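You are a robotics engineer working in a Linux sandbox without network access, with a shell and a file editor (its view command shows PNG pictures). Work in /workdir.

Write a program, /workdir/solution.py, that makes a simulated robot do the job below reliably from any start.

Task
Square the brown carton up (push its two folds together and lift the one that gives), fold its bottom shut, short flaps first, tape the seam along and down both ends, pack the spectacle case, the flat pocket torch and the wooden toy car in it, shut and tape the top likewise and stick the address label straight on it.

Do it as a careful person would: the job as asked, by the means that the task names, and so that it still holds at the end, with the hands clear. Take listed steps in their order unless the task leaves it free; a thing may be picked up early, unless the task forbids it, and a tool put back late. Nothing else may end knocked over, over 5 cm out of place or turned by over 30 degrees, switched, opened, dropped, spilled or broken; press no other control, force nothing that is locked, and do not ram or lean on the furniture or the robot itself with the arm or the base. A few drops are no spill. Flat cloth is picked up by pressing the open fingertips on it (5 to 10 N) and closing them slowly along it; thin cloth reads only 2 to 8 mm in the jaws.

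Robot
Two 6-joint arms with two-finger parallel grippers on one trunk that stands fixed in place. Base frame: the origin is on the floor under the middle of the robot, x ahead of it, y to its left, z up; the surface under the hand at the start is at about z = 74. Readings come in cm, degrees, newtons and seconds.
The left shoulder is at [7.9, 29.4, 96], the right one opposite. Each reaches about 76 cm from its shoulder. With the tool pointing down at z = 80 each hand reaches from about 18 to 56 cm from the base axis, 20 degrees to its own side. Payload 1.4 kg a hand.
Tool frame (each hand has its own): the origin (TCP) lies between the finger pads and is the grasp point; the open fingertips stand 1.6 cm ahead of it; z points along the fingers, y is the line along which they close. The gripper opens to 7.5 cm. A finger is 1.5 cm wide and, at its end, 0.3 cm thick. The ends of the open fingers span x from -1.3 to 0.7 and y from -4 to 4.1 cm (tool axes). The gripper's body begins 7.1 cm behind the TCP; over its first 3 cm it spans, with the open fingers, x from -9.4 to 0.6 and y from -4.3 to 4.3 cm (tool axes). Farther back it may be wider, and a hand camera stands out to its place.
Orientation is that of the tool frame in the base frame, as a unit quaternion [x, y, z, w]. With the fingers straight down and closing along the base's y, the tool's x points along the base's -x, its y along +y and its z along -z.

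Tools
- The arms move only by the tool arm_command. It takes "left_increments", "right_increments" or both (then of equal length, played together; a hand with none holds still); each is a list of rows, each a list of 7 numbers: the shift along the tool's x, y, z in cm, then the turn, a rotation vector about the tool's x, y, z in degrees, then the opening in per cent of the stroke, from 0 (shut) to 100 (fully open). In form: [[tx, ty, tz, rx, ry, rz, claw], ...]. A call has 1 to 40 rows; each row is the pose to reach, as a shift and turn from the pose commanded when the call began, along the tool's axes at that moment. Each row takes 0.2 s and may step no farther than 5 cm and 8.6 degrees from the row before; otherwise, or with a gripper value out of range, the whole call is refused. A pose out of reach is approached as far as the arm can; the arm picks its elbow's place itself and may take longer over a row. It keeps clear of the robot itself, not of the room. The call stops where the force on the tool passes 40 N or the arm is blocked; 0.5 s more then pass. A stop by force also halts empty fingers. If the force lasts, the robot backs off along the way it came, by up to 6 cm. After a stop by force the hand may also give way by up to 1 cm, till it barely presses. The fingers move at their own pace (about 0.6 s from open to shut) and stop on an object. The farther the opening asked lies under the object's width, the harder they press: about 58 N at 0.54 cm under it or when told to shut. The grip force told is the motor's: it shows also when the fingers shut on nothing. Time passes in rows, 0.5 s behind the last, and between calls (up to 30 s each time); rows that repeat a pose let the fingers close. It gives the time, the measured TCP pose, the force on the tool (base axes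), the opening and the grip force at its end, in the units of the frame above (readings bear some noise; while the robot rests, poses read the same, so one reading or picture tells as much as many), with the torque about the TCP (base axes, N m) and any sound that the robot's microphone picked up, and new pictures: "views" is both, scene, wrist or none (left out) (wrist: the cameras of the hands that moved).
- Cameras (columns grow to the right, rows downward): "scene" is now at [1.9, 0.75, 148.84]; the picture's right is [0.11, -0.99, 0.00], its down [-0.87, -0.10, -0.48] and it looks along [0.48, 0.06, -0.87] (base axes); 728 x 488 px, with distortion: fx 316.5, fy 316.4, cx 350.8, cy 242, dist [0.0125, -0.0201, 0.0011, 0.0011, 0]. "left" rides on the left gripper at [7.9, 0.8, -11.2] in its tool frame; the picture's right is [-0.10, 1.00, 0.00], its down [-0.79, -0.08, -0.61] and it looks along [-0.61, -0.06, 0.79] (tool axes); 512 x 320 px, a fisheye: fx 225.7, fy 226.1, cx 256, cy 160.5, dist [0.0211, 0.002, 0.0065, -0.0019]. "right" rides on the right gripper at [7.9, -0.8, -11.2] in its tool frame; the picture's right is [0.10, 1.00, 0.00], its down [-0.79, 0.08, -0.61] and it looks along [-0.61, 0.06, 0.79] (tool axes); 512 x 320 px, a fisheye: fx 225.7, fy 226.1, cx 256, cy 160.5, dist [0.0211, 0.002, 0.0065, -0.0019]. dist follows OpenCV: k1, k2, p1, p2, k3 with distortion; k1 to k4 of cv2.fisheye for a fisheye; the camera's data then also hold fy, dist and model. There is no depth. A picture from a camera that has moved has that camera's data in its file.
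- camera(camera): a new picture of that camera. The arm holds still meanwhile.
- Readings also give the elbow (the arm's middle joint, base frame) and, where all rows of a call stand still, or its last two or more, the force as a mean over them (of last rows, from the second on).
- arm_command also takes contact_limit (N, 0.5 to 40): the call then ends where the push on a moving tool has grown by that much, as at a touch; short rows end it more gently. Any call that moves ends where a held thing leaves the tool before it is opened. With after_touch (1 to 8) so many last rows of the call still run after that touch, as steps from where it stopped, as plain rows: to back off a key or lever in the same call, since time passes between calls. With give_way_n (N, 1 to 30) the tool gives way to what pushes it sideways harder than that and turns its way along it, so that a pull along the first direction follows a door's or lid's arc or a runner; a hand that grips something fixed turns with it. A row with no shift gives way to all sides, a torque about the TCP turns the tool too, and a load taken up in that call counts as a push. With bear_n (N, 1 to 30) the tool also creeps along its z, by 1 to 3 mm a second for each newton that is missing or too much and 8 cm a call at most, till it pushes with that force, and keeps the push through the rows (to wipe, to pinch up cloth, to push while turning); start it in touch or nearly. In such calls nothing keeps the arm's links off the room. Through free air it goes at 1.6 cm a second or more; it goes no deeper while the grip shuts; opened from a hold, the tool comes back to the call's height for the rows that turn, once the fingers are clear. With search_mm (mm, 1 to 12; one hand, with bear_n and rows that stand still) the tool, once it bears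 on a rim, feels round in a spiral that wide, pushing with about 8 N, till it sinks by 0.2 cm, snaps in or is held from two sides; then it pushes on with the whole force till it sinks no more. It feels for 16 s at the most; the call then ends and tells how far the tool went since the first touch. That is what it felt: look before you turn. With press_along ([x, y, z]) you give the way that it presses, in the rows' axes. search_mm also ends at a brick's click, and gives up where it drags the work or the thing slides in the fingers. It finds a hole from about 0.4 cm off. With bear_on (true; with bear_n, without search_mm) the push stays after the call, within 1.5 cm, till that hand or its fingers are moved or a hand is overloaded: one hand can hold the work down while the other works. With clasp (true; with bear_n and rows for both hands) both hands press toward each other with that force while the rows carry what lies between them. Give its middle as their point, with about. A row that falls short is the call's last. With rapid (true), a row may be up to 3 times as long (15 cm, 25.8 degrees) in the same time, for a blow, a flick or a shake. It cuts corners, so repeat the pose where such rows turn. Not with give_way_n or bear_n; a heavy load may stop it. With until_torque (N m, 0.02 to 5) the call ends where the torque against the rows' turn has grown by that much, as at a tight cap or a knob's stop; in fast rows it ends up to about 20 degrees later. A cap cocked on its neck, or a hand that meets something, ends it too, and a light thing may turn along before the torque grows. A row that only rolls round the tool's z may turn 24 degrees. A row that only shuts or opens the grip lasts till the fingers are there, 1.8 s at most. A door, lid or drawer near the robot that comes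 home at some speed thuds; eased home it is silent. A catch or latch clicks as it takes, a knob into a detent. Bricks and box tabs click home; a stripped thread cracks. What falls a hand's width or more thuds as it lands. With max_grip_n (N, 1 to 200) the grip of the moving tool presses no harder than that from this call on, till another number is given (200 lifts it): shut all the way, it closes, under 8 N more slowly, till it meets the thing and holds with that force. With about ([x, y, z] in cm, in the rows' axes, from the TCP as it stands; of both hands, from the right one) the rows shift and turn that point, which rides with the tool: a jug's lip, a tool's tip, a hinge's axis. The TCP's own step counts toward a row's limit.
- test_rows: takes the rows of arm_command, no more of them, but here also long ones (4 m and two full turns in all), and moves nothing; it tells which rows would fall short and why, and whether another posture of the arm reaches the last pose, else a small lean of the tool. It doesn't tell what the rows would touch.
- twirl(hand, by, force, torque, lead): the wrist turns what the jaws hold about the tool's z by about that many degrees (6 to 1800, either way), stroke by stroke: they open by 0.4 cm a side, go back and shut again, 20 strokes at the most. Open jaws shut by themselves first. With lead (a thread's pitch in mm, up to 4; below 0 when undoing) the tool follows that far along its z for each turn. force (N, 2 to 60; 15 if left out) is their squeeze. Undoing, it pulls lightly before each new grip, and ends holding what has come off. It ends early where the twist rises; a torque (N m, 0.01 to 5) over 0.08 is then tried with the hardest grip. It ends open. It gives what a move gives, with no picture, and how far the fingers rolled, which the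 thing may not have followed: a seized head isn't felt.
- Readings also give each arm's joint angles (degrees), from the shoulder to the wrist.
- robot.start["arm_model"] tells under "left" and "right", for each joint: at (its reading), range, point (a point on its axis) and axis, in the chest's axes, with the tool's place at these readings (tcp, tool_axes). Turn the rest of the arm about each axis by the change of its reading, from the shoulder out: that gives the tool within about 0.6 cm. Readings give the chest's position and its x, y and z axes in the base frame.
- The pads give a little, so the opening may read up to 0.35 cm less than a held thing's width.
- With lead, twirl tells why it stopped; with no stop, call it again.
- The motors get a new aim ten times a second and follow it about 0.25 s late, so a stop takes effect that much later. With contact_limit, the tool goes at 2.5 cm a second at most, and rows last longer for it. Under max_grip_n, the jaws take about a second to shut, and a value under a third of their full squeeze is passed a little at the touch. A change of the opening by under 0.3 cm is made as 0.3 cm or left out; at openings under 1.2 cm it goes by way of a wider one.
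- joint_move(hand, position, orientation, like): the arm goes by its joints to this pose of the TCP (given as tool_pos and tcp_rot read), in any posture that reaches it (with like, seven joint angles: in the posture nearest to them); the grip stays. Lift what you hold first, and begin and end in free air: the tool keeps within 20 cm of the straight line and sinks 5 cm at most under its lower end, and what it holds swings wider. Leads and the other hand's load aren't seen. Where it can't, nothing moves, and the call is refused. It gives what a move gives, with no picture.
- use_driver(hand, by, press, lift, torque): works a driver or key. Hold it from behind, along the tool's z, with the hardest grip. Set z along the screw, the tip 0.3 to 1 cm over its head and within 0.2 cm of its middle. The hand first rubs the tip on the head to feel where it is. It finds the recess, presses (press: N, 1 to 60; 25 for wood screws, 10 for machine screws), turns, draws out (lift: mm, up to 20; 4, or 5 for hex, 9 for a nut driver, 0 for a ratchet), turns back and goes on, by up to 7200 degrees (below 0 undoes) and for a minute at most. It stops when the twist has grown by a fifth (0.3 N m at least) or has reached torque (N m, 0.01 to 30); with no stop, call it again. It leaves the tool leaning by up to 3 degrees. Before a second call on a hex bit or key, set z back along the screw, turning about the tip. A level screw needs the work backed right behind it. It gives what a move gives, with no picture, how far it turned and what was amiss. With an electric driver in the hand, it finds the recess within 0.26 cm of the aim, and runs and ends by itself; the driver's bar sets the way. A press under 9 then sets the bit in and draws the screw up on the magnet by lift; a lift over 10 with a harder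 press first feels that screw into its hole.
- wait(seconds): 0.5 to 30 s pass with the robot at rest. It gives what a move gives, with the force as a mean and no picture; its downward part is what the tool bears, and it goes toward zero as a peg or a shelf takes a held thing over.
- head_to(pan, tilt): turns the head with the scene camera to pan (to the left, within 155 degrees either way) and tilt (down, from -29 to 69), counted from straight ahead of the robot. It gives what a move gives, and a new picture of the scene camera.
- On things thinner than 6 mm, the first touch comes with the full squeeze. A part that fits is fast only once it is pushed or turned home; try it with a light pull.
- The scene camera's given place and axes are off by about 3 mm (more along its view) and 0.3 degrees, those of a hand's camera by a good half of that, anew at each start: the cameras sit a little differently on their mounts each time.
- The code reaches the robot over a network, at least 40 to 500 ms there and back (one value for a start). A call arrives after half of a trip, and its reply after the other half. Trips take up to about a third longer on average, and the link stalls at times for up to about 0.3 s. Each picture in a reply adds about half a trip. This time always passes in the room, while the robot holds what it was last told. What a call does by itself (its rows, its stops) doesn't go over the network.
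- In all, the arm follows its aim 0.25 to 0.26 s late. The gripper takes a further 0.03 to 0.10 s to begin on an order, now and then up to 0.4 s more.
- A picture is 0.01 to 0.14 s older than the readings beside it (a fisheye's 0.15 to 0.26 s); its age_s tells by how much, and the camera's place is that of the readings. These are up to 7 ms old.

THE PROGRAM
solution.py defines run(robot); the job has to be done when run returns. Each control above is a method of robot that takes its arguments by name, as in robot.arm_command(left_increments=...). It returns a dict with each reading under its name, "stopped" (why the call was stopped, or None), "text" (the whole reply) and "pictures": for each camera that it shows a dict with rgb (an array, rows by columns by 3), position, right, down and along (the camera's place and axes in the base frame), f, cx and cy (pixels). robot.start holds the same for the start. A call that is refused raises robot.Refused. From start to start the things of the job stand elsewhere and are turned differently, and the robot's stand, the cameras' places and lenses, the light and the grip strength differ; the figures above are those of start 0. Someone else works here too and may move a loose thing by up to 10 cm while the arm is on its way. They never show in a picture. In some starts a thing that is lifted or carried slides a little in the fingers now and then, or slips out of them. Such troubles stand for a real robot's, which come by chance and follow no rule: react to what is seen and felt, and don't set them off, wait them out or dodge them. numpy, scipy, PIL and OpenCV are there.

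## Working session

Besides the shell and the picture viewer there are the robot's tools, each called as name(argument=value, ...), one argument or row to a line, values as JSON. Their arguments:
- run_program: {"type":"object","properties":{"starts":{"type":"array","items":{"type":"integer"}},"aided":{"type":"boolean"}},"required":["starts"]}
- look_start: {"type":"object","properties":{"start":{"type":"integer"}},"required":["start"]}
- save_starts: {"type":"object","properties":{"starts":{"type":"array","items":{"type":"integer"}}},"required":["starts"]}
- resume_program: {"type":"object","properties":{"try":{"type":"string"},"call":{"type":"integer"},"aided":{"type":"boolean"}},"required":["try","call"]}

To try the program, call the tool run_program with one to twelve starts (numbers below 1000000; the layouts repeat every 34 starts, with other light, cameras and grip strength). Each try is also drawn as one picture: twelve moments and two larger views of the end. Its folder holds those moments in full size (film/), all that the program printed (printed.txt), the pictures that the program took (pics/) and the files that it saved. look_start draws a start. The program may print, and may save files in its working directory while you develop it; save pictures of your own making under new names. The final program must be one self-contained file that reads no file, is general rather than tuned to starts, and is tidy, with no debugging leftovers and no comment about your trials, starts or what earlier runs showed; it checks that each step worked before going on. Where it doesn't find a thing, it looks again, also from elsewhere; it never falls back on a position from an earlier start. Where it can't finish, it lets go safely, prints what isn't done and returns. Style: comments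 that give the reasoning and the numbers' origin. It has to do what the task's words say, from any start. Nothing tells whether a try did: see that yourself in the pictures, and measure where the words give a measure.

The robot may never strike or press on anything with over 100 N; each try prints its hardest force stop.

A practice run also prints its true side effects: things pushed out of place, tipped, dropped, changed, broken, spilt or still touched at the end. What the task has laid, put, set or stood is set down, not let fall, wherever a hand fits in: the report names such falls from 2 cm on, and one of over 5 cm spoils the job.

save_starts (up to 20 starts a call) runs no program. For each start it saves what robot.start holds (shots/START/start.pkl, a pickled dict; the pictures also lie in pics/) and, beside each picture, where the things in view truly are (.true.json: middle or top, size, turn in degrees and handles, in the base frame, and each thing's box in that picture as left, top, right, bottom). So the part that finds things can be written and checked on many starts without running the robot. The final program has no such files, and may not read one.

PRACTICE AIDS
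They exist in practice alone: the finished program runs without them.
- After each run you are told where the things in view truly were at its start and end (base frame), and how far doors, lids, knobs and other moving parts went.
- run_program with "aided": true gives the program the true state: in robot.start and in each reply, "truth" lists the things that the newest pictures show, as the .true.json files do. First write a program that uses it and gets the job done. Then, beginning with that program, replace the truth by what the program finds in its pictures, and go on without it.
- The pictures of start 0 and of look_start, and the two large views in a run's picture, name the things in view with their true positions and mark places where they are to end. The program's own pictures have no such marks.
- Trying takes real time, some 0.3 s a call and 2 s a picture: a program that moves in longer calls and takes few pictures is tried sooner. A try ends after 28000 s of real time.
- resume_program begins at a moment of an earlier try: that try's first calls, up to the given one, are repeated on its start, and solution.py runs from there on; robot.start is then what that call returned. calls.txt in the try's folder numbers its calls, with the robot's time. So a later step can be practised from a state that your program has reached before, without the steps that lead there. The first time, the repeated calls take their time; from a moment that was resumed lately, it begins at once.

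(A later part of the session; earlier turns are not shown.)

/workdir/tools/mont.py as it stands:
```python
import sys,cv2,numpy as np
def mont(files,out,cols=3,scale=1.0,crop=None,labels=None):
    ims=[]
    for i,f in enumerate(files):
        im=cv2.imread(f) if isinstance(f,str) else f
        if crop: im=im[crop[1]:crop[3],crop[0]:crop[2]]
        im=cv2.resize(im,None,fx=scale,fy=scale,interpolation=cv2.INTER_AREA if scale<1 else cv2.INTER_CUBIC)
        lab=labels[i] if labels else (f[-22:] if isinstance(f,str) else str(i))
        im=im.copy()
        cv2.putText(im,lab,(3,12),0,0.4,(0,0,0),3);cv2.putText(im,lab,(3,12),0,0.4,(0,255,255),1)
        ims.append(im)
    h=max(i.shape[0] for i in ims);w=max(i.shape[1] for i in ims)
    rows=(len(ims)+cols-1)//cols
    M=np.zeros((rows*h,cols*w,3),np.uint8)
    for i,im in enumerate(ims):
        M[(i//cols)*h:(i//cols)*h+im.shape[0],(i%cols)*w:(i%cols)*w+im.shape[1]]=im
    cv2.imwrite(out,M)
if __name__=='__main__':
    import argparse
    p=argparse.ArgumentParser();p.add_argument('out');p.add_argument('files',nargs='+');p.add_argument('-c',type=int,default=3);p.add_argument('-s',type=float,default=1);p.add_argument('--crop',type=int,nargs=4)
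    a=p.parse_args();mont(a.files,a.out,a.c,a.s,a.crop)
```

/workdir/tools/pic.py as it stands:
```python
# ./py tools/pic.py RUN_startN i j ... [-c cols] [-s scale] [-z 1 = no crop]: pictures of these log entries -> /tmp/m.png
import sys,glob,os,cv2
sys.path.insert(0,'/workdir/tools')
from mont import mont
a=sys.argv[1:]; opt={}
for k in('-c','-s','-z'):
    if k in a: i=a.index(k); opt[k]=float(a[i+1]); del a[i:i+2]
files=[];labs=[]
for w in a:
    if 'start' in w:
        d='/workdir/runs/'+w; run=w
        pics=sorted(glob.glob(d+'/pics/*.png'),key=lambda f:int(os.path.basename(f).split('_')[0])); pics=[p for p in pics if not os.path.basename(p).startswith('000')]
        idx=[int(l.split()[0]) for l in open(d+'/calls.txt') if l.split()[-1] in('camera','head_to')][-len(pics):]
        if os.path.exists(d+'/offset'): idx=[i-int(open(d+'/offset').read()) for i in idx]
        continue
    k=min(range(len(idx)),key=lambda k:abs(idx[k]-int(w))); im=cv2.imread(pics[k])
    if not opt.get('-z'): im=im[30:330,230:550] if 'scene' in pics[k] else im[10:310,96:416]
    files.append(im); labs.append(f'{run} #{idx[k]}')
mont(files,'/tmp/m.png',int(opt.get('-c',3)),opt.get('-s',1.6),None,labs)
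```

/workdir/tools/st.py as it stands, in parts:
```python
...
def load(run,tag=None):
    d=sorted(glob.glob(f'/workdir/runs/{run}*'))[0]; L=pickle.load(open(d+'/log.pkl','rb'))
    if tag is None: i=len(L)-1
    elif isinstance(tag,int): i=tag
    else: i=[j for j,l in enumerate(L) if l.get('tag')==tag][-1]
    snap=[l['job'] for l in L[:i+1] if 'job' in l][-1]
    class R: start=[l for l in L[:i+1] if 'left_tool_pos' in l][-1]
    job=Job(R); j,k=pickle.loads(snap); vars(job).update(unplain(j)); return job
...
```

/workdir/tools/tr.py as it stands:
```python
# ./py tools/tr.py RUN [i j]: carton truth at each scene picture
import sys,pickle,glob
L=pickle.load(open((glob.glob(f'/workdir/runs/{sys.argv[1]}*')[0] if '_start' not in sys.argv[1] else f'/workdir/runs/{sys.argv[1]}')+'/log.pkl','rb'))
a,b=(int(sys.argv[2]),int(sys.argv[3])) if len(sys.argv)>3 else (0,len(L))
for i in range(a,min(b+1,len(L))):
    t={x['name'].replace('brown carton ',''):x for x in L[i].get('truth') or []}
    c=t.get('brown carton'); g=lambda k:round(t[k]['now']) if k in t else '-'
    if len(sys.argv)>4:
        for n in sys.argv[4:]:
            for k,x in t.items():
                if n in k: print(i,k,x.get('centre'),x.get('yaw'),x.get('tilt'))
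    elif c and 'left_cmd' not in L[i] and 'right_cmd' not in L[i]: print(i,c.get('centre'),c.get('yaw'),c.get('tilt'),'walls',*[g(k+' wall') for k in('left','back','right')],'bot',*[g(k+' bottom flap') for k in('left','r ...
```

```bash
cd /workdir; sed -n 1,330p src/steps4.py
```

```text
# ---------------------------------------------------------------- shutting an end
KEPT = 0.57  # the share of a bend that a crease keeps if it has lasted 10 s
BENT = 66  # from about 74 degrees on, a finger under a long flap would meet the end wall


def iron(p, azimuth, steeper=0):
    """Finger ends at p, pointing down so far that the fingers' slanted edge lies level for 11 cm behind them."""
    return pointing(p, 54 + steeper, azimuth, 180)


@again_if_missed
def bend_short_flap(job, k):
    """Takes a short flap by its edge and bends it in as far as the hand fits between the long flaps.

    A push could not begin this: the finger ends slide on the flaps from about 8 degrees on, and the soft tube shears away.
    """
    carton = job.carton

    def way(last, *choice):
        held = [carton.hinge(k, share * last) @ pinch(*choice, reach=7.2) for share in (0, 0.3, 0.55, 0.8, 1)]
        return [shifted(held[0], 4.5 * Z)] + held

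    plan = feasible(job.choose("right", way, [(55, 50, 45), (-3, -1.5, 0, 1.5, 3), range(-50, 51, 10), (1, -1)], enough=2.0,
                               opening=[OPEN] * 2 + [0.4] * 4, skip=["carton"], work=[carton.but(shear=90).blocks(held=k)] * 6,
                               cost=lambda last, along, slant, flip: 0.1 * (55 - last) + 0.004 * abs(slant)), "bend a short flap")
    grasp_flap(job, "right", OPEN, plan.way[:2])
    job.move("right", *plan.way[2:], step=1.2, turn=4)
    job.call("wait", seconds=10)
    job.move("right", *plan.way[4:2:-1], step=1.2, turn=5)
    job.put_carton(carton.folded(k, KEPT * plan.choice[0]))
    off_flap(job, "right", k)


@again_if_missed
def iron_short_flap(job, k, last):
    """Presses straight down on the bent flap's edge, which needs no second hand. Down between the walls, the
    flap squares the tube. The finger ends point to the right flap's crease, so that one can be pressed past level."""
    carton, first = job.carton.but(shear=90), job.carton.upper[k]
    # The flap's angle, how far the finger ends are past its edge and over it, and the force.
    stages = [(first, 3.8, 2.5, 0), (first, 3.8, -0.4, 0), (50, 3.5, -0.4, 3), (70, 2.8, -0.4, 5), (88, 2.2 + k, -0.4, 6)]
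    tips = [carton.on_flap(k, angle, FLAP) + past * carton.seam + up * Z for angle, past, up, _ in stages]
    tips.append(carton.on_flap(k, last, 6.2) if k == 0 else tips[-1])

    def way(swing, steeper):
        return [iron(p, bearing(carton.seam) + swing, steeper * share) for p, share in zip(tips, (0, 0, 0, 0, 0.3, 1))]

    plan = feasible(job.choose("right", way, [(0, -8, 8), (5, 10) if k else (12, 18)], opening=0, skip=["carton"],
                               work=[carton.blocks(held=k)] * 6, cost=lambda swing, _: 0.05 * abs(swing)), "press a short flap")
    arrive(job, "right", 0, plan.way)
    free = job.force("right")[2]
    commands = [loaded("right", job.ahead("right", T), (-stage[3] * Z, apply(T, TIP)))
                for T, stage in zip(plan.way[1:], stages[1:] + stages[-1:])]
    job.move("right", *commands, step=1.2, hold=2)
    # The crease alone bears up to 8 N. If the flap or the hand is caught on a long flap, it is twice as much.
    caught = k == 0 and carton.soft and job.force("right")[2] - free > 11
    if TRACE: print("   short flap", k, len(LOG) - 1, "%.0f" % (job.force("right")[2] - free))
    job.call("wait", seconds=0.5 if caught else 10)
    job.move("right", *plan.way[4::-1], step=1.5)
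    if caught:
        job.park("right")
        see_again(job, 8)
        lead_to_bench(job)
        raise Missed("a short flap is caught on its way down")
    job.put_carton(carton.folded(k, KEPT * last))


def off_the_corner(carton, k, T):
    """The way out of a pinch on a bent long flap. The wrist rises, for it is close to its limit and to the robot's stand."""
    return shifted(turned(drawn_back(T, 5.5), carton.across, 12, apply(T, -4 * Z)), 3 * carton.hinge(k, KEPT * BENT)[:3, 2])


@again_if_missed
def pinch_long_flap(job, k):
    """Takes a long flap near its left end, with the fingers along its crease. The near one has been spread by a
    guessed angle, so the jaws come wider."""
    carton, toward, wide = (job.carton, 1, 5.5) if k == 1 else (job.carton, -1, OPEN)

    def way(along, slant):
        grip = pinch(along * toward, -slant * toward, -toward, 6.3)
        held = [carton.hinge(k, angle) @ grip for angle in (carton.upper[k], KEPT * BENT, BENT - 4, BENT + 8)]
        return [shifted(held[0], 4.5 * carton.hinge(k)[:3, 2]), *held, off_the_corner(carton, k, held[1])]

    shut = carton.folded(0, 90).folded(2, 90)
    work = [shut.blocks()] * 2 + [shut.blocks(held=k)] * 2 + [[]] * 2
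    plan = job.choose("left", way, [(9.0, 9.4), (90, 86, 82, 76, 70, 60)], opening=[wide - 0.5] * 2 + [1] * 4, skip=["carton"],
                      work=work, mates=[job.body("right")] * 6, enough=2.0,
                      cost=lambda along, slant: along - 9.0 + (0.2 if k == 1 else 0.05) * (90 - slant))
    grasp_flap(job, "left", wide, feasible(plan, "take a long flap by its end").way[:2])


def folding(job, k, *angles):
    """The left hand's poses for these angles of the long flap that it holds."""
    return holding(job, "left", [job.carton.folded(k, angle) for angle in angles], k)


def fold_long_flap(job, k, angle):
    angles = np.linspace(job.carton.upper[k], angle, 2 + int(abs(angle - job.carton.upper[k]) / 8))
    job.move("left", *folding(job, k, *angles[1:]), step=1.2, turn=4)
    job.put_carton(job.carton.folded(k, angle))


def spread_near_flap(job):
    """The right hand bends its flap out of the way and leaves it."""
    *out, back = holding(job, "right", [job.carton.folded(3, SPREAD * share) for share in (0.6, 1, 0.45)])
    job.move("right", *out, step=1.2, turn=5, hold=8)
    job.move("right", back, step=1.2, turn=5)
    job.put_carton(job.carton.folded(3, 0.45 * SPREAD))
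    off_flap(job, "right", 3)


def hold_short_flaps(job, long_flap):
    """Lays the slanted edge of the right hand's fingers across both short flaps and presses them level.

    Left as they spring back, they would jam the first long flap.
    """
    carton = job.carton
    level = carton.middle + (HEIGHT / 2 - 0.1) * Z

    def way(swing, lean, aside):
        edge = level - aside * carton.across
        forward = heading(bearing(carton.seam) + swing)
        T = turned(iron(edge + 5.6 * forward, bearing(forward)), carton.seam, lean, edge)
        # The left flap stands higher, and the heel of the fingers must not come down in front of its edge.
        return [shifted(T, up * Z - back * forward) for up, back in ((11, 2), (5.5, 2), (3.7, 0), (0, 0))]

    work = [carton.blocks()] + [carton.folded(0, 120).folded(2, 120).folded(1, a).blocks() for a in (0, 0, 20)]
    plan = feasible(job.choose("right", way, [(0, 8, 16, 24), (0, 10, 20), (0, 1, 2, 3)], opening=0, skip=["carton"], work=work,
                               mates=job.shapes("left", folding(job, 1, long_flap) * 4),
                               cost=lambda swing, lean, aside: 0.02 * (swing + lean)), "hold the short flaps")
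    job.opening["right"] = 0
    job.travel("right", plan.way[0])
    *down, low = [job.ahead("right", T) for T in plan.way[1:]]
    job.move("right", *down, loaded("right", low, (-7 * Z, level)), step=1.2, hold=2)
    return plan.way[0]


def bend_long_flap(job, k):
    """The left hand bends the flap that it holds till the crease has given, and leaves it where it will rest."""
    fold_long_flap(job, k, BENT)
    job.call("wait", seconds=10)
    fold_long_flap(job, k, KEPT * BENT - 2)
    # A hand that still strained at the flap would spring aside as it opens, and then drag the carton along.
    job.move("left", job.at("left"))
    job.jaws("left", 4.5)
    job.move("left", off_the_corner(job.carton, k, job.aim["left"]), step=1.2, turn=3)
    for _ in range(2):
        if room(job.body("left"), see_again(job, tilt=TIPPED).blocks()) > 0.5:
            break
        job.jaws("left", 6)
        job.move("left", shifted(job.aim["left"], 4 * job.carton.hinge(k)[:3, 2]), step=1.2)
    job.park("left")
    see_again(job)


@again_if_missed
def iron_long_flaps(job):
    """Presses the bent long flaps level by their edges, or they would stay too far apart for two fingers to shut them.
    The wrist rolls far enough for that only with the hand slantwise across the seam."""
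    to_bench(job, 5, 15)
    job.park("left")
    carton = job.carton
    bent = [k for k in (1, 3) if carton.upper[k] > 20]
    angles = np.linspace(min(carton.upper[k] for k in bent), 78, 5)
    cartons = [carton.but(upper=tuple(max(a, angle) if k in bent else a for k, a in enumerate(carton.upper)))
               for angle in (angles[0], *angles, 90)]
    edges = [np.array([c.on_flap(k, c.upper[k], FLAP) for k in bent]) for c in cartons]
    middles = [vec(*e.mean(0)[:2], e[:, 2].max()) + (i == 0) * 2.5 * Z for i, e in enumerate(edges)]

    def way(along, swing):
        forward = heading(bearing(carton.across) + swing)
        return [iron(p + along * carton.seam + 5.3 * forward, bearing(forward)) for p in middles]

    upright = [block for block in carton.folded(1, 90).blocks() if 3 not in bent and block.T[2, 3] > middles[-1][2] + 2.5]
    plan = feasible(job.choose("right", way, [(0, 3, 5, -3), range(30, 61, 5)], opening=0, skip=["carton"], enough=2.0,
                               work=[carton.blocks()] + [upright] * 6,
                               cost=lambda along, swing: 0.03 * abs(along) + 0.03 * (swing - 30) * len(bent)), "press a long flap")
    arrive(job, "right", 0, plan.way)
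    job.move("right", *[job.ahead("right", T) for T in plan.way[1:-1]], step=1.2)
    felt = job.feel(["right"], -Z, 9, 0.4, 4)["right"]
    if TRACE: print("   ironed", plan.choice, "%.1f" % (felt - apply(plan.way[-1], TIP))[2], job.force("right").round())
    if TRACE > 1: see(job)
    steep = (felt - apply(plan.way[-1], TIP))[2] > 3
    job.call("wait", seconds=0.5 if steep else 10)
    job.move("right", *plan.way[-2::-1], step=1.5)
    if steep:
        job.put_carton(job.carton.folded(bent[-1], 15))
        raise Failed("a long flap stands too steep to be pressed down")
    for k in bent:
        job.put_carton(job.carton.folded(k, KEPT * 88))
    see_again(job)


def flap_left_up(job):
    """If the far long flap stands up, the dark inside is in view. If the near one does, it juts out beyond the carton's end."""
    carton, sight = see_again(job), job.look()
    body, card = sight.draw(carton.panels()) > 0, sight.mask("card")
    inside = sight.draw([prism(carton.T @ pose(2.2 * Y), oblong(6.5, 3.4), *[HEIGHT / 2 + CARD] * 2)]) > 0
    inside &= ~sight.behind(job.body("left"), 0.2)
    dark = sight.light < np.percentile(sight.light[card & body], 80) - 1.0
    beyond = sight.draw([apply(carton.hinge(3, 48), [[x, 0, z] for x in (0, LENGTH / 2) for z in (0, FLAP)])]) > 0
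    beyond &= ~grown(body, 4) & ~job.printed(sight)
    if TRACE: print("   dark", (dark & inside).sum(), inside.sum(), "jut", (card & beyond).sum(), beyond.sum())
    # The edge of the dark hand may take up 40 of the pixels.
    return (dark & inside).sum() > 40 + 0.2 * inside.sum() or (card & beyond).sum() > 0.4 * beyond.sum()


def seam_gapes(job):
    """A shut seam is a fifth darker than the card at the most."""
    sight = job.look()
    sharp = sight.dark_line(job.carton.T @ pose([5, 0, HEIGHT / 2 + CARD]), 8, 4, sight.mask("card"))[1]
    if TRACE: print("   gape %.2f" % sharp)
    return sharp > 0.45


def see_long_flaps(job):
    """Looks for the carton after work on its folded long flaps, which may be at rest, hooked open or held by tape."""
    states = [job.carton.upper, (88, 50, 88, 50), (88, 50, 88, 25), (88, 25, 88, 50), None]
    if not any(job.see_carton(job.carton.but(upper=upper)) for upper in states):
        raise Failed("lost sight of the carton")


def flaps_ahead(job):
    """The carton with its long flaps' angles, as the left hand's camera sees it along the seam.

    The fingers may be nearly 3 cm and 8 degrees from their reading. That camera shares their error, which the head cannot.
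    """
    sight, carton, tip = job.look("left"), job.carton, job.tip("left")
    score = np.where(sight.mask("card"), 1, -1.0 * (sight.light > -1.2))

    def seen(far, near, aside, up, *turn):
        T = pose(tip, from_rotvec(turn)) @ shifted(carton.T, aside * carton.across + up * Z - tip)
        return carton.but(T=T, upper=(88, far, 88, near))

    def fit(starts, loose):
        return sight.fit(score, lambda *p: seen(*p).panels(), starts, (loose, loose, 1.2, 0.7, 2, 2, 3))

    found = fit([(a, a, aside, up, 0, 0, 0) for a in (52, 88) for aside in range(-3, 4) for up in (-1, 0, 1)], 3)[0]
    found, share, against = fit([(*pair, *found[2:]) for pair in itertools.product((28, 40, 52, 70, 88), repeat=2)], 6)
    if TRACE: print("   ahead", len(LOG) - 1, found, "%.2f %.2f" % (share, against))
    return seen(*found) if share > 0.6 and against < 0.1 else carton.but(upper=carton.upper or (90,) * 4)


@again_if_missed
def press_long_flaps(job):
    """Presses the long flaps down with a finger on each, near their left ends, and stays there."""
    for _ in range(3):
        carton = job.carton
        shut = carton.but(upper=None)
        spot = carton.middle + (HEIGHT / 2 + CARD) * Z - 7 * carton.seam
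        plan = feasible(job.choose("left", lambda pitch: [pointing(spot + up * Z, pitch, bearing(carton.seam)) for up in (7.5, 0)],
                                   [(25, 35, 45, 55)], cost=lambda pitch: 0.02 * abs(pitch - 38), opening=OPEN, skip=["carton"],
                                   work=[carton.blocks(), shut.blocks()]), "press the long flaps")
        arrive(job, "left", OPEN, plan.way)
        job.settle({"left": plan.way[0]}, turn=True)
        seen = flaps_ahead(job)
        if TRACE: mark("hover")
        if min(seen.upper) < 33:
            # So steep a flap would pass the push on to the carton.
            job.put_carton(carton.but(upper=tuple(max(angle, 22) for angle in seen.upper)))
            raise Failed("a long flap has opened again")
        top = apply(seen.T, [-7, 0, HEIGHT / 2 + CARD])
        aside = FLAP / 2 * (sin(seen.upper[3]) - sin(seen.upper[1])) * carton.across
        high, low = (job.ahead("left", shifted(T, top + aside - spot)) for T in plan.way)
        job.move("left", high, hold=1)
        job.move("left", low, loaded("left", low, (-16 * Z, top)), step=1, hold=2)
        # Nearer to the seam the fingers have more lever on the flaps.
        job.opening["left"] = 3.5
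        job.move("left", loaded("left", shifted(low, -aside), (-14 * Z, top)), hold=4)
        job.put_carton(shut)
        if TRACE: print("   over the top %.1f" % (job.tip("left")[2] - top[2]))
        if min(seen.upper) > 75 or not flap_left_up(job) and job.tip("left")[2] < top[2] + 2 and not seam_gapes(job):
            return
        # A finger that has gone between the flaps must not hook them.
        job.jaws("left", 2.2)
        job.move("left", low, high, step=1.5)
        job.put_carton(job.carton.but(upper=seen.upper))
        see_long_flaps(job)
    raise Failed("the long flaps do not go down")


def lap_far_flap(job, angle):
    """Folds the far long flap by that angle over the short ones while they are held down, and then on alone.

    A flap that is wedged on a short flap's edge pries the pinch open, so that tells whether it worked.
    """
    if job.carton.upper[1] > 0:
        fold_long_flap(job, 1, 0)
    above, sprung = hold_short_flaps(job, angle), job.carton.upper
    fold_long_flap(job, 1, angle)
    free = job.width("left") < 0.6
    job.move("right", above, step=2)
    job.put_carton(job.carton.folded(0, 88).folded(2, 88))
    job.park("right")
    if free:
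        fold_long_flap(job, 1, BENT)
    if free and job.width("left") < 0.45:
        return True
    fold_long_flap(job, 1, 0)
    job.put_carton(job.carton.folded(0, sprung[0]).folded(2, sprung[2]))
    return False


def shut_far_flap(job):
    take_long_flap(job, "right", [job.carton.folded(3, SPREAD), at_bench(job, job.carton, 90)])
    steer(job, "right")
    pinch_long_flap(job, 1)
    spread_near_flap(job)
    steer(job, "left")
    # It slides on the short flaps from about 26 degrees on, but the hand's error may leave it 10 degrees behind.
    if not any(lap_far_flap(job, angle) for angle in (32, 42, 48)):
        off_flap(job, "left", 1)
        job.put_carton(job.carton.folded(0, 45).folded(2, 45))
        raise Failed("a short flap is in the way of the long one")
    bend_long_flap(job, 1)


def shut_near_flap(job):
    to_bench(job, 3.5, 10)
    job.park("right")
    pinch_long_flap(job, 3)
    steer(job, "left")
    bend_long_flap(job, 3)


def shut_end(job):
    """Short flaps, then long flaps, as far as they are not folded yet. A flap that has been level rests at 50 degrees."""
    ready_gun(job)
    to_bench(job, 2.5, 6)
```

```bash
cd /workdir; sed -n 330,360p src/steps4.py; grep -n "def grasp_flap" -A48 src/steps3.py; grep -n "def again_if_missed" -A22 src/steps3.py;  grep -n "def pinch" -A10 src/steps3.py; ./py tools/lg.py 094_start247 803 850
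```

```text
    to_bench(job, 2.5, 6)
    job.park("left")
    # The goods leave room for a flap to go 16 degrees past level.
    for k, last in ((0, 106 if job.packed else 115), (2, 88)):
        if job.carton.upper[k] < 20:
            bend_short_flap(job, k)
            see_again(job, 8)
        if job.carton.upper[k] < 48:
            iron_short_flap(job, k, last)
            see_again(job)
    for k, step in ((1, shut_far_flap), (3, shut_near_flap)):
        if job.carton.upper[k] < 28:
            step(job)
        if job.carton.upper[k] < 48:
            iron_long_flaps(job)


# ---------------------------------------------------------------- taping
END = LENGTH / 2 + CARD + ROLLER  # from the carton's middle to the roller on an end wall
TAIL = 4.8  # the tape goes about so far down the ends on the leaflet
WALL_SWERVE = 0.45  # on the left end, the play in the wrist lets the roller go so much farther from the robot than it reads


class Seam:
    """The roller's place is given by how far it is along the seam, from the middle toward the left end, and how high
    over the top. The gun hangs nose down and leans back by so many degrees."""

    def __init__(self, carton):
        self.top, self.way = carton.middle + (HEIGHT / 2 + CARD) * Z, -carton.seam
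        self.across, self.grip = carton.across, TAPING_GRIP
        self.line = self.aside = 0.0  # across the seam: where the roller should read, and where it is told to go for that
327:def grasp_flap(job, hand, opening, way, shear=0):
328-    """The way's second pose has the jaws round the flap. They shut halfway before they follow the rest of it."""
329-    arrive(job, hand, opening, way, shear)
330-    around, *rest = [job.ahead(hand, T) for T in way[1:]]
331-    job.move(hand, around, step=1.5)
332-    if rest:
333-        job.jaws(hand, opening / 2)
334-        job.move(hand, *rest, step=1.5)
335-    job.jaws(hand, 0)
336-    for _ in range(2):
337-        if job.width(hand) > 1:
338-            # The hand is deeper than it reads, and a finger has caught the next flap too.
339-            job.jaws(hand, job.width(hand) + 0.8)
340-            job.move(hand, shifted(job.aim[hand], unit(way[0][:3, 3] - way[1][:3, 3])), step=1)
341-            job.jaws(hand, 0)
342-    if not job.pinching(hand):
343-        job.jaws(hand, opening)
344-        job.move(hand, *way[-2::-1])
345-        before = job.carton
346-        moved = see_again(job, 15 * before.soft).T @ inv(before.T)
347-        job.missed = [moved @ T for T in job.missed + way[-1:]]
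348-        raise Missed("cannot get hold of a flap")
349-    job.missed.clear()
350-
351-
352-def pinch(along, slant, flip, reach=5.8):
353-    """The hand on a flap, in the flap's frame. With a slant of 90 it comes along the crease."""
354-    return pose([along, 0, reach], frame(vec(sin(slant), 0, -cos(slant)), y=flip * Y))
355-
356-
357-def at_bench(job, carton, shear):
358-    """The carton on the bench. However it is sheared, its far wall is in the same place."""
359-    carton = carton.but(T=job.bench, shear=shear)
360-    return carton.moved((job.bench[:3, 1] - carton.across) * WIDTH / 2).resting()
361-
362-
363-def carton_way(job, start, skip=()):
364-    """Poses of the carton from lying to standing on the bench, on the way that keeps farthest from other things."""
365-    goal = at_bench(job, start, start.shear)
366-    yaw = wrap(bearing(goal.seam) - bearing(start.seam))
367-    upright = pose(start.middle, goal.moved(yaw=-yaw).T[:3, :3])
368-
369-    def way(lift, late_shift, late_turn):
370-        found = []
371-        for t in np.linspace(0, 1, 9):
372-            carton = start.but(T=blend(start.T, upright, min(1, 1.15 * t)))
373-            carton = carton.moved((goal.middle - start.middle) * t ** late_shift, yaw * t ** late_turn)
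374-            found.append(carton.resting(lift * min(1, 5 * t, 4 * (1 - t))))
375-        return found
302:def again_if_missed(step):
303-    """Repeats a step if the carton turns out to be elsewhere before the hand has done anything to it."""
304-    def repeated(job, *args):
305-        for _ in range(4):
306-            try:
307-                return step(job, *args)
308-            except Missed:
309-                pass
310-        return step(job, *args)
311-    return repeated
312-
313-
314-def arrive(job, hand, opening, way, shear=0):
315-    """Brings a hand to the beginning of a way. The last centimetres are in line with it, as far as there is room, for the
316-    fingers' wide sides hang lower than their ends."""
317-    job.opening[hand] = opening
318-    back = unit(way[0][:3, 3] - way[1][:3, 3])
319-    rate = partial(job.rate, hand, opening=opening, skip=["carton"], work=[job.walls], mates=[job.body(other(hand))])
320-    leads = [shifted(way[0], by * back) for by in (6, 4.5, 3, 1.5, 0)]
321-    job.travel(hand, next(T for T in leads if rate([T]) >= min(1.5, rate(leads[-1:]))))
322-    job.move(hand, way[0], step=2)
323-    if not still_there(job, shear):
324-        raise Missed("the carton does not stay in place")
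352:def pinch(along, slant, flip, reach=5.8):
353-    """The hand on a flap, in the flap's frame. With a slant of 90 it comes along the crease."""
354-    return pose([along, 0, reach], frame(vec(sin(slant), 0, -cos(slant)), y=flip * Y))
355-
356-
357-def at_bench(job, carton, shear):
358-    """The carton on the bench. However it is sheared, its far wall is in the same place."""
359-    carton = carton.but(T=job.bench, shear=shear)
360-    return carton.moved((job.bench[:3, 1] - carton.across) * WIDTH / 2).resting()
361-
362-
804 t1830 r tip [ 35.6 -37.3  95.1] lag [-0.2 -0.2  0. ] az 89 p 73 y [0.9 0.5 0.1] F [-2.  1. -1.] w 7.49 
805 t1831 r tip [ 35.7 -37.4  93.7] lag [-0.1 -0.2  0.1] az 89 p 73 y [0.9 0.5 0.1] F [-1.  1.  0.] w 7.49 
807 t1833 r tip [ 35.7 -37.1  88.6] lag [-0.2 -0.2  0.1] az 89 p 73 y [0.9 0.5 0.1] F [0. 0. 0.] w 7.49 
808 t1834 r tip [ 35.8 -37.   88.6] lag [-0.  -0.1  0.1] az 87 p 73 y [0.9 0.4 0.2] F [0. 0. 2.] w 0.25 
810 t1836 r tip [ 35.9 -36.8  88.5] lag [-0.4 -0.1  0.1] az 86 p 73 y [0.9 0.4 0.1] F [ 0. -1.  1.] w 0.25 
811 t1843 l tip [ 50.5 -13.5 100.7] lag [ 0.6  0.5 -0. ] az -64 p 0 y [ 0.9  0.4 -0.3] F [ 2. -1.  1.] w 5.54 
812 t1845 l tip [ 48.8 -14.5  95.1] lag [0.5 0.3 0.1] az -65 p -0 y [ 0.9  0.4 -0.3] F [-0.  1.  1.] w 5.54 
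814 t1847 l tip [ 47.8 -15.1  94.1] lag [1.3 0.5 3.5] az -64 p -6 y [ 0.9  0.4 -0.3] F [0. 7. 9.] w 5.54 
815 t1848 l tip [ 47.6 -15.2  93.9] lag [1.1 0.4 3.3] az -65 p -6 y [ 0.9  0.4 -0.3] F [-0.  5.  8.] w 0.0 
816 t1850 l tip [ 47.9 -15.2  94.2] lag [1.3 0.4 3.6] az -64 p -7 y [ 0.9  0.4 -0.3] F [1. 4. 9.] w 5.54 
817 t1851 l tip [ 48.8 -14.3  94.8] lag [ 0.5  0.4 -0.2] az -65 p -0 y [ 0.9  0.4 -0.3] F [ 1. -1. -2.] w 5.54 
819 t1853 l tip [ 49.3 -13.3 100.6] lag [ 0.4  0.2 -0.2] az -63 p -0 y [ 0.9  0.4 -0.3] F [ 0. -0. -1.] w 5.54 
820 t1854 l tip [ 47.6 -14.   95.1] lag [0.4 0.3 0.1] az -63 p 0 y [ 0.9  0.4 -0.3] F [0. 1. 2.] w 5.54 
822 t1856 l tip [ 47.  -14.8  94.4] lag [1.3 0.4 3.8] az -62 p -7 y [ 0.9  0.4 -0.3] F [1. 6. 9.] w 5.54 
823 t1858 l tip [ 46.8 -14.9  94.2] lag [1.1 0.3 3.6] az -62 p -7 y [ 0.9  0.4 -0.3] F [-2.  5.  8.] w 0.0 
824 t1860 l tip [ 47.  -14.8  94.4] lag [1.3 0.3 3.8] az -62 p -7 y [ 0.9  0.4 -0.3] F [1. 5. 9.] w 5.51 
825 t1861 l tip [ 47.7 -13.9  94.8] lag [ 0.4  0.4 -0.2] az -63 p -0 y [ 0.8  0.4 -0.3] F [ 0. -0. -2.] w 5.51 
827 t1862 l tip [ 49.3 -13.5 100.4] lag [ 0.5  0.2 -0.3] az -63 p -0 y [ 0.8  0.4 -0.3] F [ 0.  0. -1.] w 5.51 
828 t1864 l tip [ 47.6 -14.2  95.2] lag [0.4 0.3 0.2] az -63 p -0 y [ 0.9  0.4 -0.3] F [-0.  1.  2.] w 5.51 
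830 t1866 l tip [ 47.  -14.9  94.4] lag [1.3 0.3 3.8] az -62 p -7 y [ 0.9  0.4 -0.3] F [0. 7. 9.] w 5.51 
831 t1868 l tip [ 46.8 -15.1  94.2] lag [1.1 0.2 3.6] az -62 p -7 y [ 0.9  0.4 -0.3] F [-1.  4.  8.] w 0.0 
832 t1869 l tip [ 47.1 -14.9  94.5] lag [1.4 0.4 3.9] az -62 p -7 y [ 0.9  0.4 -0.3] F [0. 5. 8.] w 5.47 
833 t1870 l tip [ 47.7 -14.2  95.1] lag [0.5 0.2 0.1] az -63 p -0 y [ 0.8  0.4 -0.3] F [-0. -0. -2.] w 5.47 
835 t1872 l tip [ 49.3 -13.5 100.6] lag [ 0.5  0.2 -0.1] az -63 p 0 y [ 0.8  0.4 -0.3] F [ 0. -1. -2.] w 5.47 
836 t1874 l tip [ 47.5 -14.3  94.9] lag [ 0.3  0.2 -0.1] az -64 p 0 y [ 0.9  0.4 -0.3] F [-0.  2.  2.] w 5.47 
838 t1876 l tip [ 47.1 -14.9  94.4] lag [1.3 0.4 3.6] az -63 p -7 y [ 0.9  0.4 -0.3] F [-1.  8.  9.] w 5.47 
839 t1877 l tip [ 46.9 -15.1  94.2] lag [1.1 0.2 3.4] az -63 p -7 y [ 0.9  0.4 -0.3] F [-1.  4.  8.] w 0.0 
840 t1879 l tip [ 47.3 -14.9  94.4] lag [1.5 0.4 3.6] az -62 p -7 y [ 0.9  0.4 -0.2] F [2. 3. 8.] w 5.47 
841 t1880 l tip [ 47.7 -14.2  94.9] lag [ 0.5  0.3 -0.1] az -63 p -0 y [ 0.9  0.4 -0.3] F [-2.  1. -0.] w 5.47 
843 t1882 l tip [ 49.6 -13.4 100.5] lag [ 0.6  0.4 -0.3] az -64 p -0 y [ 0.9  0.4 -0.3] F [ 0. -0. -2.] w 5.47 
844 t1883 l tip [ 47.8 -14.2  95.2] lag [0.3 0.4 0.1] az -64 p -0 y [ 0.9  0.4 -0.3] F [0. 1. 1.] w 5.47 
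846 t1885 l tip [ 47.3 -15.1  94.3] lag [1.3 0.5 3.8] az -63 p -7 y [ 0.9  0.4 -0.3] F [1. 7. 9.] w 5.47 
847 t1887 l tip [ 47.1 -15.3  94.1] lag [1.1 0.3 3.5] az -64 p -6 y [ 0.9  0.4 -0.3] F [-0.  5.  8.] w 0.0 
848 t1889 l tip [ 47.4 -15.1  94.4] lag [1.4 0.4 3.8] az -63 p -7 y [ 0.9  0.4 -0.3] F [3. 4. 9.] w 5.53 
849 t1890 l tip [ 47.9 -14.2  94.8] lag [ 0.4  0.4 -0.2] az -64 p -0 y [ 0.9  0.4 -0.3] F [ 0.  0. -2.] w 5.53 
```

```bash
cd /workdir; ./py tools/tr.py 094_start247 800 850 carton | cut -c1-220 | head -30; tail -60 runs/094_start247/printed.txt | cut -c1-200
```

```text
800 brown carton [47.0, -22.6, 79.3] -62.0 90
801 brown carton [47.0, -22.6, 79.3] -62.0 90
802 brown carton [47.0, -22.6, 79.3] -62.0 90
803 brown carton [47.0, -22.6, 79.3] -62.0 90
804 brown carton [47.0, -22.6, 79.3] -62.0 90
805 brown carton [47.0, -22.6, 79.3] -62.0 90
806 brown carton [47.0, -22.6, 79.3] -62.0 90
807 brown carton [47.0, -22.6, 79.3] -62.0 90
808 brown carton [46.8, -22.5, 79.3] -61.0 90
809 brown carton [46.8, -22.5, 79.3] -61.0 90
810 brown carton [47.2, -22.7, 79.3] -63.0 90
811 brown carton [47.2, -22.6, 79.3] -63.0 90
812 brown carton [47.2, -22.6, 79.3] -63.0 90
813 brown carton [47.2, -22.6, 79.3] -63.0 90
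814 brown carton [47.2, -22.7, 79.2] -63.0 90
815 brown carton [47.2, -22.7, 79.2] -63.0 90
816 brown carton [47.2, -22.7, 79.2] -63.0 90
817 brown carton [47.2, -22.7, 79.2] -63.0 90
818 brown carton [47.2, -22.7, 79.2] -63.0 90
819 brown carton [47.2, -22.7, 79.2] -63.0 90
820 brown carton [47.2, -22.7, 79.2] -63.0 90
821 brown carton [47.2, -22.7, 79.2] -63.0 90
822 brown carton [47.3, -22.8, 79.2] -64.0 90
823 brown carton [47.3, -22.8, 79.2] -64.0 90
824 brown carton [47.3, -22.8, 79.2] -64.0 90
825 brown carton [47.3, -22.8, 79.2] -64.0 90
826 brown carton [47.3, -22.8, 79.2] -64.0 90
827 brown carton [47.3, -22.8, 79.2] -64.0 90
828 brown carton [47.3, -22.8, 79.2] -64.0 90
829 brown carton [47.3, -22.8, 79.2] -64.0 90
   seen [ 40.7 -26.1  79.4] -64 90 moved [-0.1  0.1] err [0.3 0.4 0.2] 1 true shear [89.7] tilt 90
   seen [ 40.7 -26.2  79.4] -66 90 moved [ 0.  -0.1] err [0.5 0.3 0.2] -1 true shear [89.7] tilt 90
  plan -0.5 take a long flap by its end (9.0, 90) l own@4=0.6
   seen [ 40.7 -26.2  79.4] -64 90 moved [-0. -0.] err [0.4 0.4 0.2] 1 true shear [89.7] tilt 90
   seen [ 40.7 -26.2  79.4] -65 90 moved [-0.1 -0. ] err [0.4 0.3 0.2] 0 true shear [89.7] tilt 90
  plan -0.5 take a long flap by its end (9.0, 90) l own@4=0.3
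   seen [ 40.8 -26.3  79.4] -65 90 moved [ 0.1 -0.1] err [0.5 0.3 0.2] 0 true shear [89.7] tilt 90
   seen [ 40.7 -26.3  79.4] -65 90 moved [-0.1  0. ] err [0.4 0.3 0.2] 0 true shear [89.7] tilt 90
  plan -0.5 take a long flap by its end (9.0, 90) l own@4=0.4
   seen [ 40.7 -26.3  79.4] -65 90 moved [ 0. -0.] err [0.5 0.3 0.2] 0 true shear [89.7] tilt 90
   seen [ 40.7 -26.2  79.4] -65 90 moved [-0.1  0.1] err [0.4 0.4 0.2] 1 true shear [89.7] tilt 90
Trouble: cannot get hold of a flap
   at #903  ['shut_end:2616', 'shut_far_flap:2582', 'pinch_long_flap:2364', 'grasp_flap:1982']
   seen [ 40.7 -26.3  79.4] -64 90 moved [ 0.  -0.1] err [0.3 0.4 0.1] 1 true shear [] tilt 90
== take_stock #909 t1984 cpu262
== slide_to #909 t1984 cpu262
   seen [ 40.7 -26.3  79.4] -64 90 moved [-0. -0.] err [0.3 0.4 0.1] 1 true shear [89.7] tilt 90
   seen [ 41.1 -26.   79.4] -63 90 moved [0.5 0.3] err [0.4 0.4 0.1] 0 true shear [89.7] tilt 90
   seen [ 41.1 -26.2  79.4] -64 90 moved [0.1 0.1] err [0.4 0.2 0.1] 0 true shear [89.7] tilt 90
   seen [ 41.  -26.1  79.4] -64 90 moved [-0.1  0.1] err [0.4 0.4 0.2] 0 true shear [89.7] tilt 90
  plan -0.5 take a long flap by its end (9.0, 90) l own@4=0.3
   seen [ 41.  -26.2  79.4] -64 90 moved [ 0.  -0.1] err [0.4 0.2 0.1] 0 true shear [89.7] tilt 90
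   seen [ 40.9 -26.2  79.4] -64 90 moved [-0.1 -0. ] err [0.3 0.4 0.2] 0 true shear [89.7] tilt 90
  plan -0.5 take a long flap by its end (9.0, 90) l own@4=0.2
   seen [ 41.  -26.2  79.4] -64 90 moved [ 0.1 -0.1] err [0.4 0.3 0.1] 0 true shear [89.7] tilt 90
   seen [ 41.  -26.3  79.4] -64 90 moved [ 0. -0.] err [0.4 0.3 0.2] 1 true shear [89.7] tilt 90
  plan -0.5 take a long flap by its end (9.0, 90) l own@4=0.4
   seen [ 41.  -26.3  79.4] -64 90 moved [-0. -0.] err [0.5 0.3 0.2] 1 true shear [89.7] tilt 90
   seen [ 41.  -26.4  79.4] -65 90 moved [-0.  -0.1] err [0.5 0.2 0.1] 0 true shear [89.7] tilt 90
  plan -0.5 take a long flap by its end (9.0, 90) l own@4=0.4
   seen [ 41.  -26.4  79.4] -65 90 moved [-0. -0.] err [0.4 0.2 0.1] 0 true shear [89.7] tilt 90
   seen [ 41.  -26.4  79.4] -65 90 moved [ 0. -0.] err [0.5 0.3 0.2] 0 true shear [89.7] tilt 90
Trouble: cannot get hold of a flap
   at #956  ['shut_end:2616', 'shut_far_flap:2582', 'pinch_long_flap:2364', 'grasp_flap:1982']
   seen [ 41.  -26.4  79.4] -64 90 moved [-0.  -0.1] err [0.3 0.4 0.1] 1 true shear [] tilt 90
== take_stock #962 t2063 cpu266
== slide_to #962 t2063 cpu266
   seen [ 41.  -26.4  79.4] -64 90 moved [0. 0.] err [0.3 0.4 0.1] 1 true shear [89.7] tilt 90
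   seen [ 41.4 -26.3  79.4] -62 90 moved [0.4 0.1] err [0.5 0.3 0.2] 1 true shear [89.7] tilt 90
   seen [ 41.  -26.2  79.4] -64 90 moved [0.  0.1] err [0.4 0.4 0.1] 1 true shear [89.7] tilt 90
   seen [ 41.  -26.2  79.4] -65 90 moved [-0. -0.] err [0.4 0.3 0.2] 0 true shear [89.7] tilt 90
  plan -0.5 take a long flap by its end (9.0, 90) l own@4=0.5
   seen [ 41.  -26.2  79.4] -64 90 moved [0. 0.] err [0.4 0.4 0.1] 1 true shear [89.7] tilt 90
   seen [ 41.  -26.2  79.4] -65 90 moved [-0. -0.] err [0.4 0.4 0.2] 0 true shear [89.8] tilt 90
  plan -0.5 take a long flap by its end (9.0, 90) l own@4=0.5
   seen [ 41.  -26.3  79.4] -64 90 moved [ 0.  -0.1] err [0.4 0.3 0.2] 1 true shear [89.8] tilt 90
   seen [ 41.  -26.3  79.4] -65 90 moved [0. 0.] err [0.5 0.3 0.2] 0 true shear [89.8] tilt 90
  plan -0.5 take a long flap by its end (9.0, 90) l own@4=0.6
   seen [ 41.  -26.2  79.4] -65 90 moved [-0.  0.] err [0.4 0.3 0.2] 0 true shear [89.8] tilt 90
   seen [ 41.  -26.3  79.4] -65 90 moved [-0.  -0.1] err [0.4 0.4 0.2] 0 true shear [89.8] tilt 90
  plan -0.5 take a long flap by its end (9.0, 90) l own@4=0.5
   seen [ 41.  -26.3  79.4] -65 90 moved [0. 0.] err [0.4 0.4 0.2] 0 true shear [89.8] tilt 90
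   seen [ 41.  -26.4  79.4] -65 90 moved [ 0.  -0.1] err [0.4 0.2 0.2] 0 true shear [89.8] tilt 90
Trouble: cannot get hold of a flap
   at #1009  ['shut_end:2616', 'shut_far_flap:2582', 'pinch_long_flap:2364', 'grasp_flap:1982']
== moved tape gun #1027 t2165 cpu271
== return_gun #1028 t2165 cpu271
Not done: fold the top shut; tape the top; stick the label on
== done #1028 t2165 cpu271
                                                                                                                                                                                                        
```

```bash
cd /workdir; ./py tools/pic.py 094_start247 813 818 821 826 -c 2 -s 1; cat tools/tr.py; ./py - <<'E'
import pickle
L=pickle.load(open('/workdir/runs/094_start247/log.pkl','rb'))
for i in (806,813,818):
    e=L[i]
    r=e if isinstance(e,dict) else e[-1]
    print(type(e), [type(x) for x in e] if not isinstance(e,dict) else e.keys())
    for x in (e if not isinstance(e,dict) else [e]):
        if isinstance(x,dict) and 'truth' in x:
            for t in x['truth']:
                if 'carton' in t['name']: print(t)
E
```

```text
# ./py tools/tr.py RUN [i j]: carton truth at each scene picture
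import sys,pickle,glob
L=pickle.load(open((glob.glob(f'/workdir/runs/{sys.argv[1]}*')[0] if '_start' not in sys.argv[1] else f'/workdir/runs/{sys.argv[1]}')+'/log.pkl','rb'))
a,b=(int(sys.argv[2]),int(sys.argv[3])) if len(sys.argv)>3 else (0,len(L))
for i in range(a,min(b+1,len(L))):
    t={x['name'].replace('brown carton ',''):x for x in L[i].get('truth') or []}
    c=t.get('brown carton'); g=lambda k:round(t[k]['now']) if k in t else '-'
    if len(sys.argv)>4:
        for n in sys.argv[4:]:
            for k,x in t.items():
                if n in k: print(i,k,x.get('centre'),x.get('yaw'),x.get('tilt'))
    elif c and 'left_cmd' not in L[i] and 'right_cmd' not in L[i]: print(i,c.get('centre'),c.get('yaw'),c.get('tilt'),'walls',*[g(k+' wall') for k in('left','back','right')],'bot',*[g(k+' bottom flap') for k in('left','right','front','back')],'top',*[g(k+' top flap') for k in('left','right','front','back')],L[i].get('tag',''))
<class 'dict'> dict_keys(['stopped', 'text', 'taken', 'truth'])
{'name': 'brown carton', 'centre': [47.0, -22.6, 79.3], 'size': [22.0, 10.1, 0.4], 'yaw': -62.0, 'tilt': 90, 'foot_top_z': [74.2, 84.3]}
{'name': 'brown carton inside', 'top': [39.8, -26.4, 74.8], 'size': [20.8, 14.8], 'yaw': -62.0}
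{'name': 'brown carton back top flap', 'centre': [31.4, -30.9, 88.2], 'handles': [[30.5, -31.4, 91.2]], 'moves': 'turns', 'axis': [-0.47, 0.88, 0.0], 'pivot': [32.6, -30.3, 84.3], 'now': -18.6, 'shut_open': [90.0, 0.0]}
{'name': 'brown carton right top flap', 'centre': [43.4, -33.2, 85.9], 'handles': [[42.0, -30.7, 87.4]], 'moves': 'turns', 'axis': [-0.88, -0.47, 0.0], 'pivot': [45.1, -36.3, 83.9], 'now': 61.5, 'shut_open': [90.0, 0.0]}
{'name': 'brown carton back wall', 'centre': [32.6, -30.3, 79.2], 'moves': 'turns', 'axis': [0.0, 0.0, -1.0], 'pivot': [37.9, -40.0, 79.2], 'now': 90.3, 'shut_open': [90.0, 0.0]}
{'name': 'brown carton right wall', 'centre': [45.1, -36.3, 79.3], 'moves': 'turns', 'axis': [0.0, 0.0, -1.0], 'pivot': [52.0, -32.4, 79.3], 'now': 89.7, 'shut_open': [90.0, 0.0]}
{'name': 'brown carton left top flap', 'centre': [36.0, -19.3, 86.6], 'handles': [[37.1, -21.4, 88.8]], 'moves': 'turns', 'axis': [0.88, 0.47, 0.0], 'pivot': [34.5, -16.6, 83.9], 'now': 48.6, 'shut_open': [90.0, 0.0]}
{'name': 'brown carton front top flap', 'centre': [47.9, -22.1, 88.3], 'handles': [[48.7, -21.7, 91.4]], 'moves': 'turns', 'axis': [0.47, -0.88, 0.0], 'pivot': [47.0, -22.6, 84.3], 'now': -14.9, 'shut_open': [90.0, 0.0]}
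{'name': 'brown carton right bottom flap', 'centre': [43.1, -32.7, 74.6], 'handles': [[43.9, -28.7, 74.5]], 'moves': 'turns', 'axis': [0.88, 0.47, 0.0], 'pivot': [45.1, -36.3, 74.6], 'now': 89.7, 'shut_open': [90.0, 0.0]}
{'name': 'brown carton back bottom flap', 'centre': [36.2, -28.4, 74.2], 'handles': [[40.7, -30.1, 74.2]], 'moves': 'turns', 'axis': [0.47, -0.88, 0.0], 'pivot': [32.6, -30.3, 74.2], 'now': 89.9, 'shut_open': [90.0, 0.0]}
{'name': 'brown carton front bottom flap', 'centre': [43.4, -24.5, 74.2], 'handles': [[38.9, -22.9, 74.2]], 'moves': 'turns', 'axis': [-0.47, 0.88, 0.0], 'pivot': [47.0, -22.6, 74.2], 'now': 89.9, 'shut_open': [90.0, 0.0]}
{'name': 'brown carton left wall', 'centre': [34.6, -16.6, 79.3], 'moves': 'turns', 'axis': [0.0, 0.0, -1.0], 'pivot': [27.6, -20.5, 79.2], 'now': 89.7, 'shut_open': [90.0, 0.0]}
<class 'dict'> dict_keys(['stopped', 'text', 'taken', 'truth'])
{'name': 'brown carton', 'centre': [47.2, -22.6, 79.3], 'size': [22.0, 10.1, 0.4], 'yaw': -63.0, 'tilt': 90, 'foot_top_z': [74.2, 84.4]}
{'name': 'brown carton inside', 'top': [39.9, -26.3, 74.8], 'size': [20.8, 14.8], 'yaw': -63.0}
{'name': 'brown carton back top flap', 'centre': [31.8, -30.5, 88.3], 'handles': [[31.2, -30.8, 91.5]], 'moves': 'turns', 'axis': [-0.45, 0.89, 0.0], 'pivot': [32.6, -30.1, 84.3], 'now': -12.5, 'shut_open': [90.0, 0.0]}
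{'name': 'brown carton right top flap', 'centre': [43.3, -33.2, 85.9], 'handles': [[42.0, -30.7, 87.4]], 'moves': 'turns', 'axis': [-0.89, -0.46, 0.0], 'pivot': [45.0, -36.4, 83.9], 'now': 61.4, 'shut_open': [90.0, 0.0]}
{'name': 'brown carton front top flap', 'centre': [48.1, -22.2, 88.3], 'handles': [[48.9, -21.8, 91.4]], 'moves': 'turns', 'axis': [0.45, -0.89, 0.0], 'pivot': [47.2, -22.7, 84.4], 'now': -14.9, 'shut_open': [90.0, 0.0]}
{'name': 'brown carton back wall', 'centre': [32.6, -30.1, 79.3], 'moves': 'turns', 'axis': [0.0, 0.0, -1.0], 'pivot': [37.7, -39.8, 79.2], 'now': 90.3, 'shut_open': [90.0, 0.0]}
{'name': 'brown carton right wall', 'centre': [44.9, -36.3, 79.3], 'moves': 'turns', 'axis': [0.0, 0.0, -1.0], 'pivot': [52.0, -32.5, 79.3], 'now': 89.7, 'shut_open': [90.0, 0.0]}
{'name': 'brown carton left top flap', 'centre': [36.3, -19.1, 86.7], 'handles': [[37.4, -21.3, 88.8]], 'moves': 'turns', 'axis': [0.89, 0.46, 0.0], 'pivot': [34.9, -16.4, 84.0], 'now': 48.6, 'shut_open': [90.0, 0.0]}
{'name': 'brown carton right bottom flap', 'centre': [43.1, -32.7, 74.6], 'handles': [[43.9, -28.7, 74.6]], 'moves': 'turns', 'axis': [0.89, 0.46, 0.0], 'pivot': [45.0, -36.3, 74.6], 'now': 89.7, 'shut_open': [90.0, 0.0]}
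{'name': 'brown carton back bottom flap', 'centre': [36.3, -28.2, 74.2], 'handles': [[40.7, -30.0, 74.2]], 'moves': 'turns', 'axis': [0.45, -0.89, 0.0], 'pivot': [32.6, -30.1, 74.2], 'now': 89.9, 'shut_open': [90.0, 0.0]}
{'name': 'brown carton left wall', 'centre': [34.9, -16.4, 79.3], 'moves': 'turns', 'axis': [0.0, 0.0, -1.0], 'pivot': [27.8, -20.2, 79.3], 'now': 89.7, 'shut_open': [90.0, 0.0]}
{'name': 'brown carton front bottom flap', 'centre': [43.6, -24.5, 74.2], 'handles': [[39.1, -22.7, 74.2]], 'moves': 'turns', 'axis': [-0.45, 0.89, 0.0], 'pivot': [47.2, -22.6, 74.2], 'now': 89.9, 'shut_open': [90.0, 0.0]}
<class 'dict'> dict_keys(['stopped', 'text', 'taken', 'truth'])
{'name': 'brown carton', 'centre': [47.2, -22.7, 79.2], 'size': [22.0, 10.1, 0.4], 'yaw': -63.0, 'tilt': 90, 'foot_top_z': [74.2, 84.3]}
{'name': 'brown carton inside', 'top': [39.9, -26.4, 74.8], 'size': [20.8, 14.8], 'yaw': -63.0}
{'name': 'brown carton back top flap', 'centre': [31.9, -30.5, 88.3], 'handles': [[31.2, -30.8, 91.4]], 'moves': 'turns', 'axis': [-0.45, 0.89, 0.0], 'pivot': [32.7, -30.1, 84.3], 'now': -12.7, 'shut_open': [90.0, 0.0]}
{'name': 'brown carton right top flap', 'centre': [43.4, -33.2, 85.9], 'handles': [[42.1, -30.7, 87.4]], 'moves': 'turns', 'axis': [-0.89, -0.45, 0.0], 'pivot': [45.0, -36.4, 83.9], 'now': 61.4, 'shut_open': [90.0, 0.0]}
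{'name': 'brown carton front top flap', 'centre': [48.1, -22.2, 88.3], 'handles': [[48.8, -21.9, 91.4]], 'moves': 'turns', 'axis': [0.45, -0.89, 0.0], 'pivot': [47.2, -22.7, 84.3], 'now': -14.1, 'shut_open': [90.0, 0.0]}
{'name': 'brown carton back wall', 'centre': [32.6, -30.1, 79.3], 'moves': 'turns', 'axis': [0.0, 0.0, -1.0], 'pivot': [37.8, -39.9, 79.3], 'now': 90.3, 'shut_open': [90.0, 0.0]}
{'name': 'brown carton right wall', 'centre': [45.0, -36.4, 79.3], 'moves': 'turns', 'axis': [0.0, 0.0, -1.0], 'pivot': [52.0, -32.6, 79.2], 'now': 89.7, 'shut_open': [90.0, 0.0]}
{'name': 'brown carton left top flap', 'centre': [36.3, -19.1, 86.6], 'handles': [[37.4, -21.3, 88.8]], 'moves': 'turns', 'axis': [0.89, 0.45, 0.0], 'pivot': [34.9, -16.4, 83.9], 'now': 48.6, 'shut_open': [90.0, 0.0]}
{'name': 'brown carton right bottom flap', 'centre': [43.1, -32.8, 74.6], 'handles': [[43.9, -28.7, 74.5]], 'moves': 'turns', 'axis': [0.89, 0.45, 0.0], 'pivot': [45.0, -36.4, 74.6], 'now': 89.7, 'shut_open': [90.0, 0.0]}
{'name': 'brown carton back bottom flap', 'centre': [36.3, -28.3, 74.2], 'handles': [[40.8, -30.0, 74.2]], 'moves': 'turns', 'axis': [0.45, -0.89, 0.0], 'pivot': [32.6, -30.1, 74.2], 'now': 89.9, 'shut_open': [90.0, 0.0]}
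{'name': 'brown carton left wall', 'centre': [34.9, -16.4, 79.3], 'moves': 'turns', 'axis': [0.0, 0.0, -1.0], 'pivot': [27.9, -20.2, 79.3], 'now': 89.7, 'shut_open': [90.0, 0.0]}
{'name': 'brown carton front bottom flap', 'centre': [43.6, -24.5, 74.2], 'handles': [[39.1, -22.8, 74.2]], 'moves': 'turns', 'axis': [-0.45, 0.89, 0.0], 'pivot': [47.2, -22.7, 74.2], 'now': 89.9, 'shut_open': [90.0, 0.0]}
```

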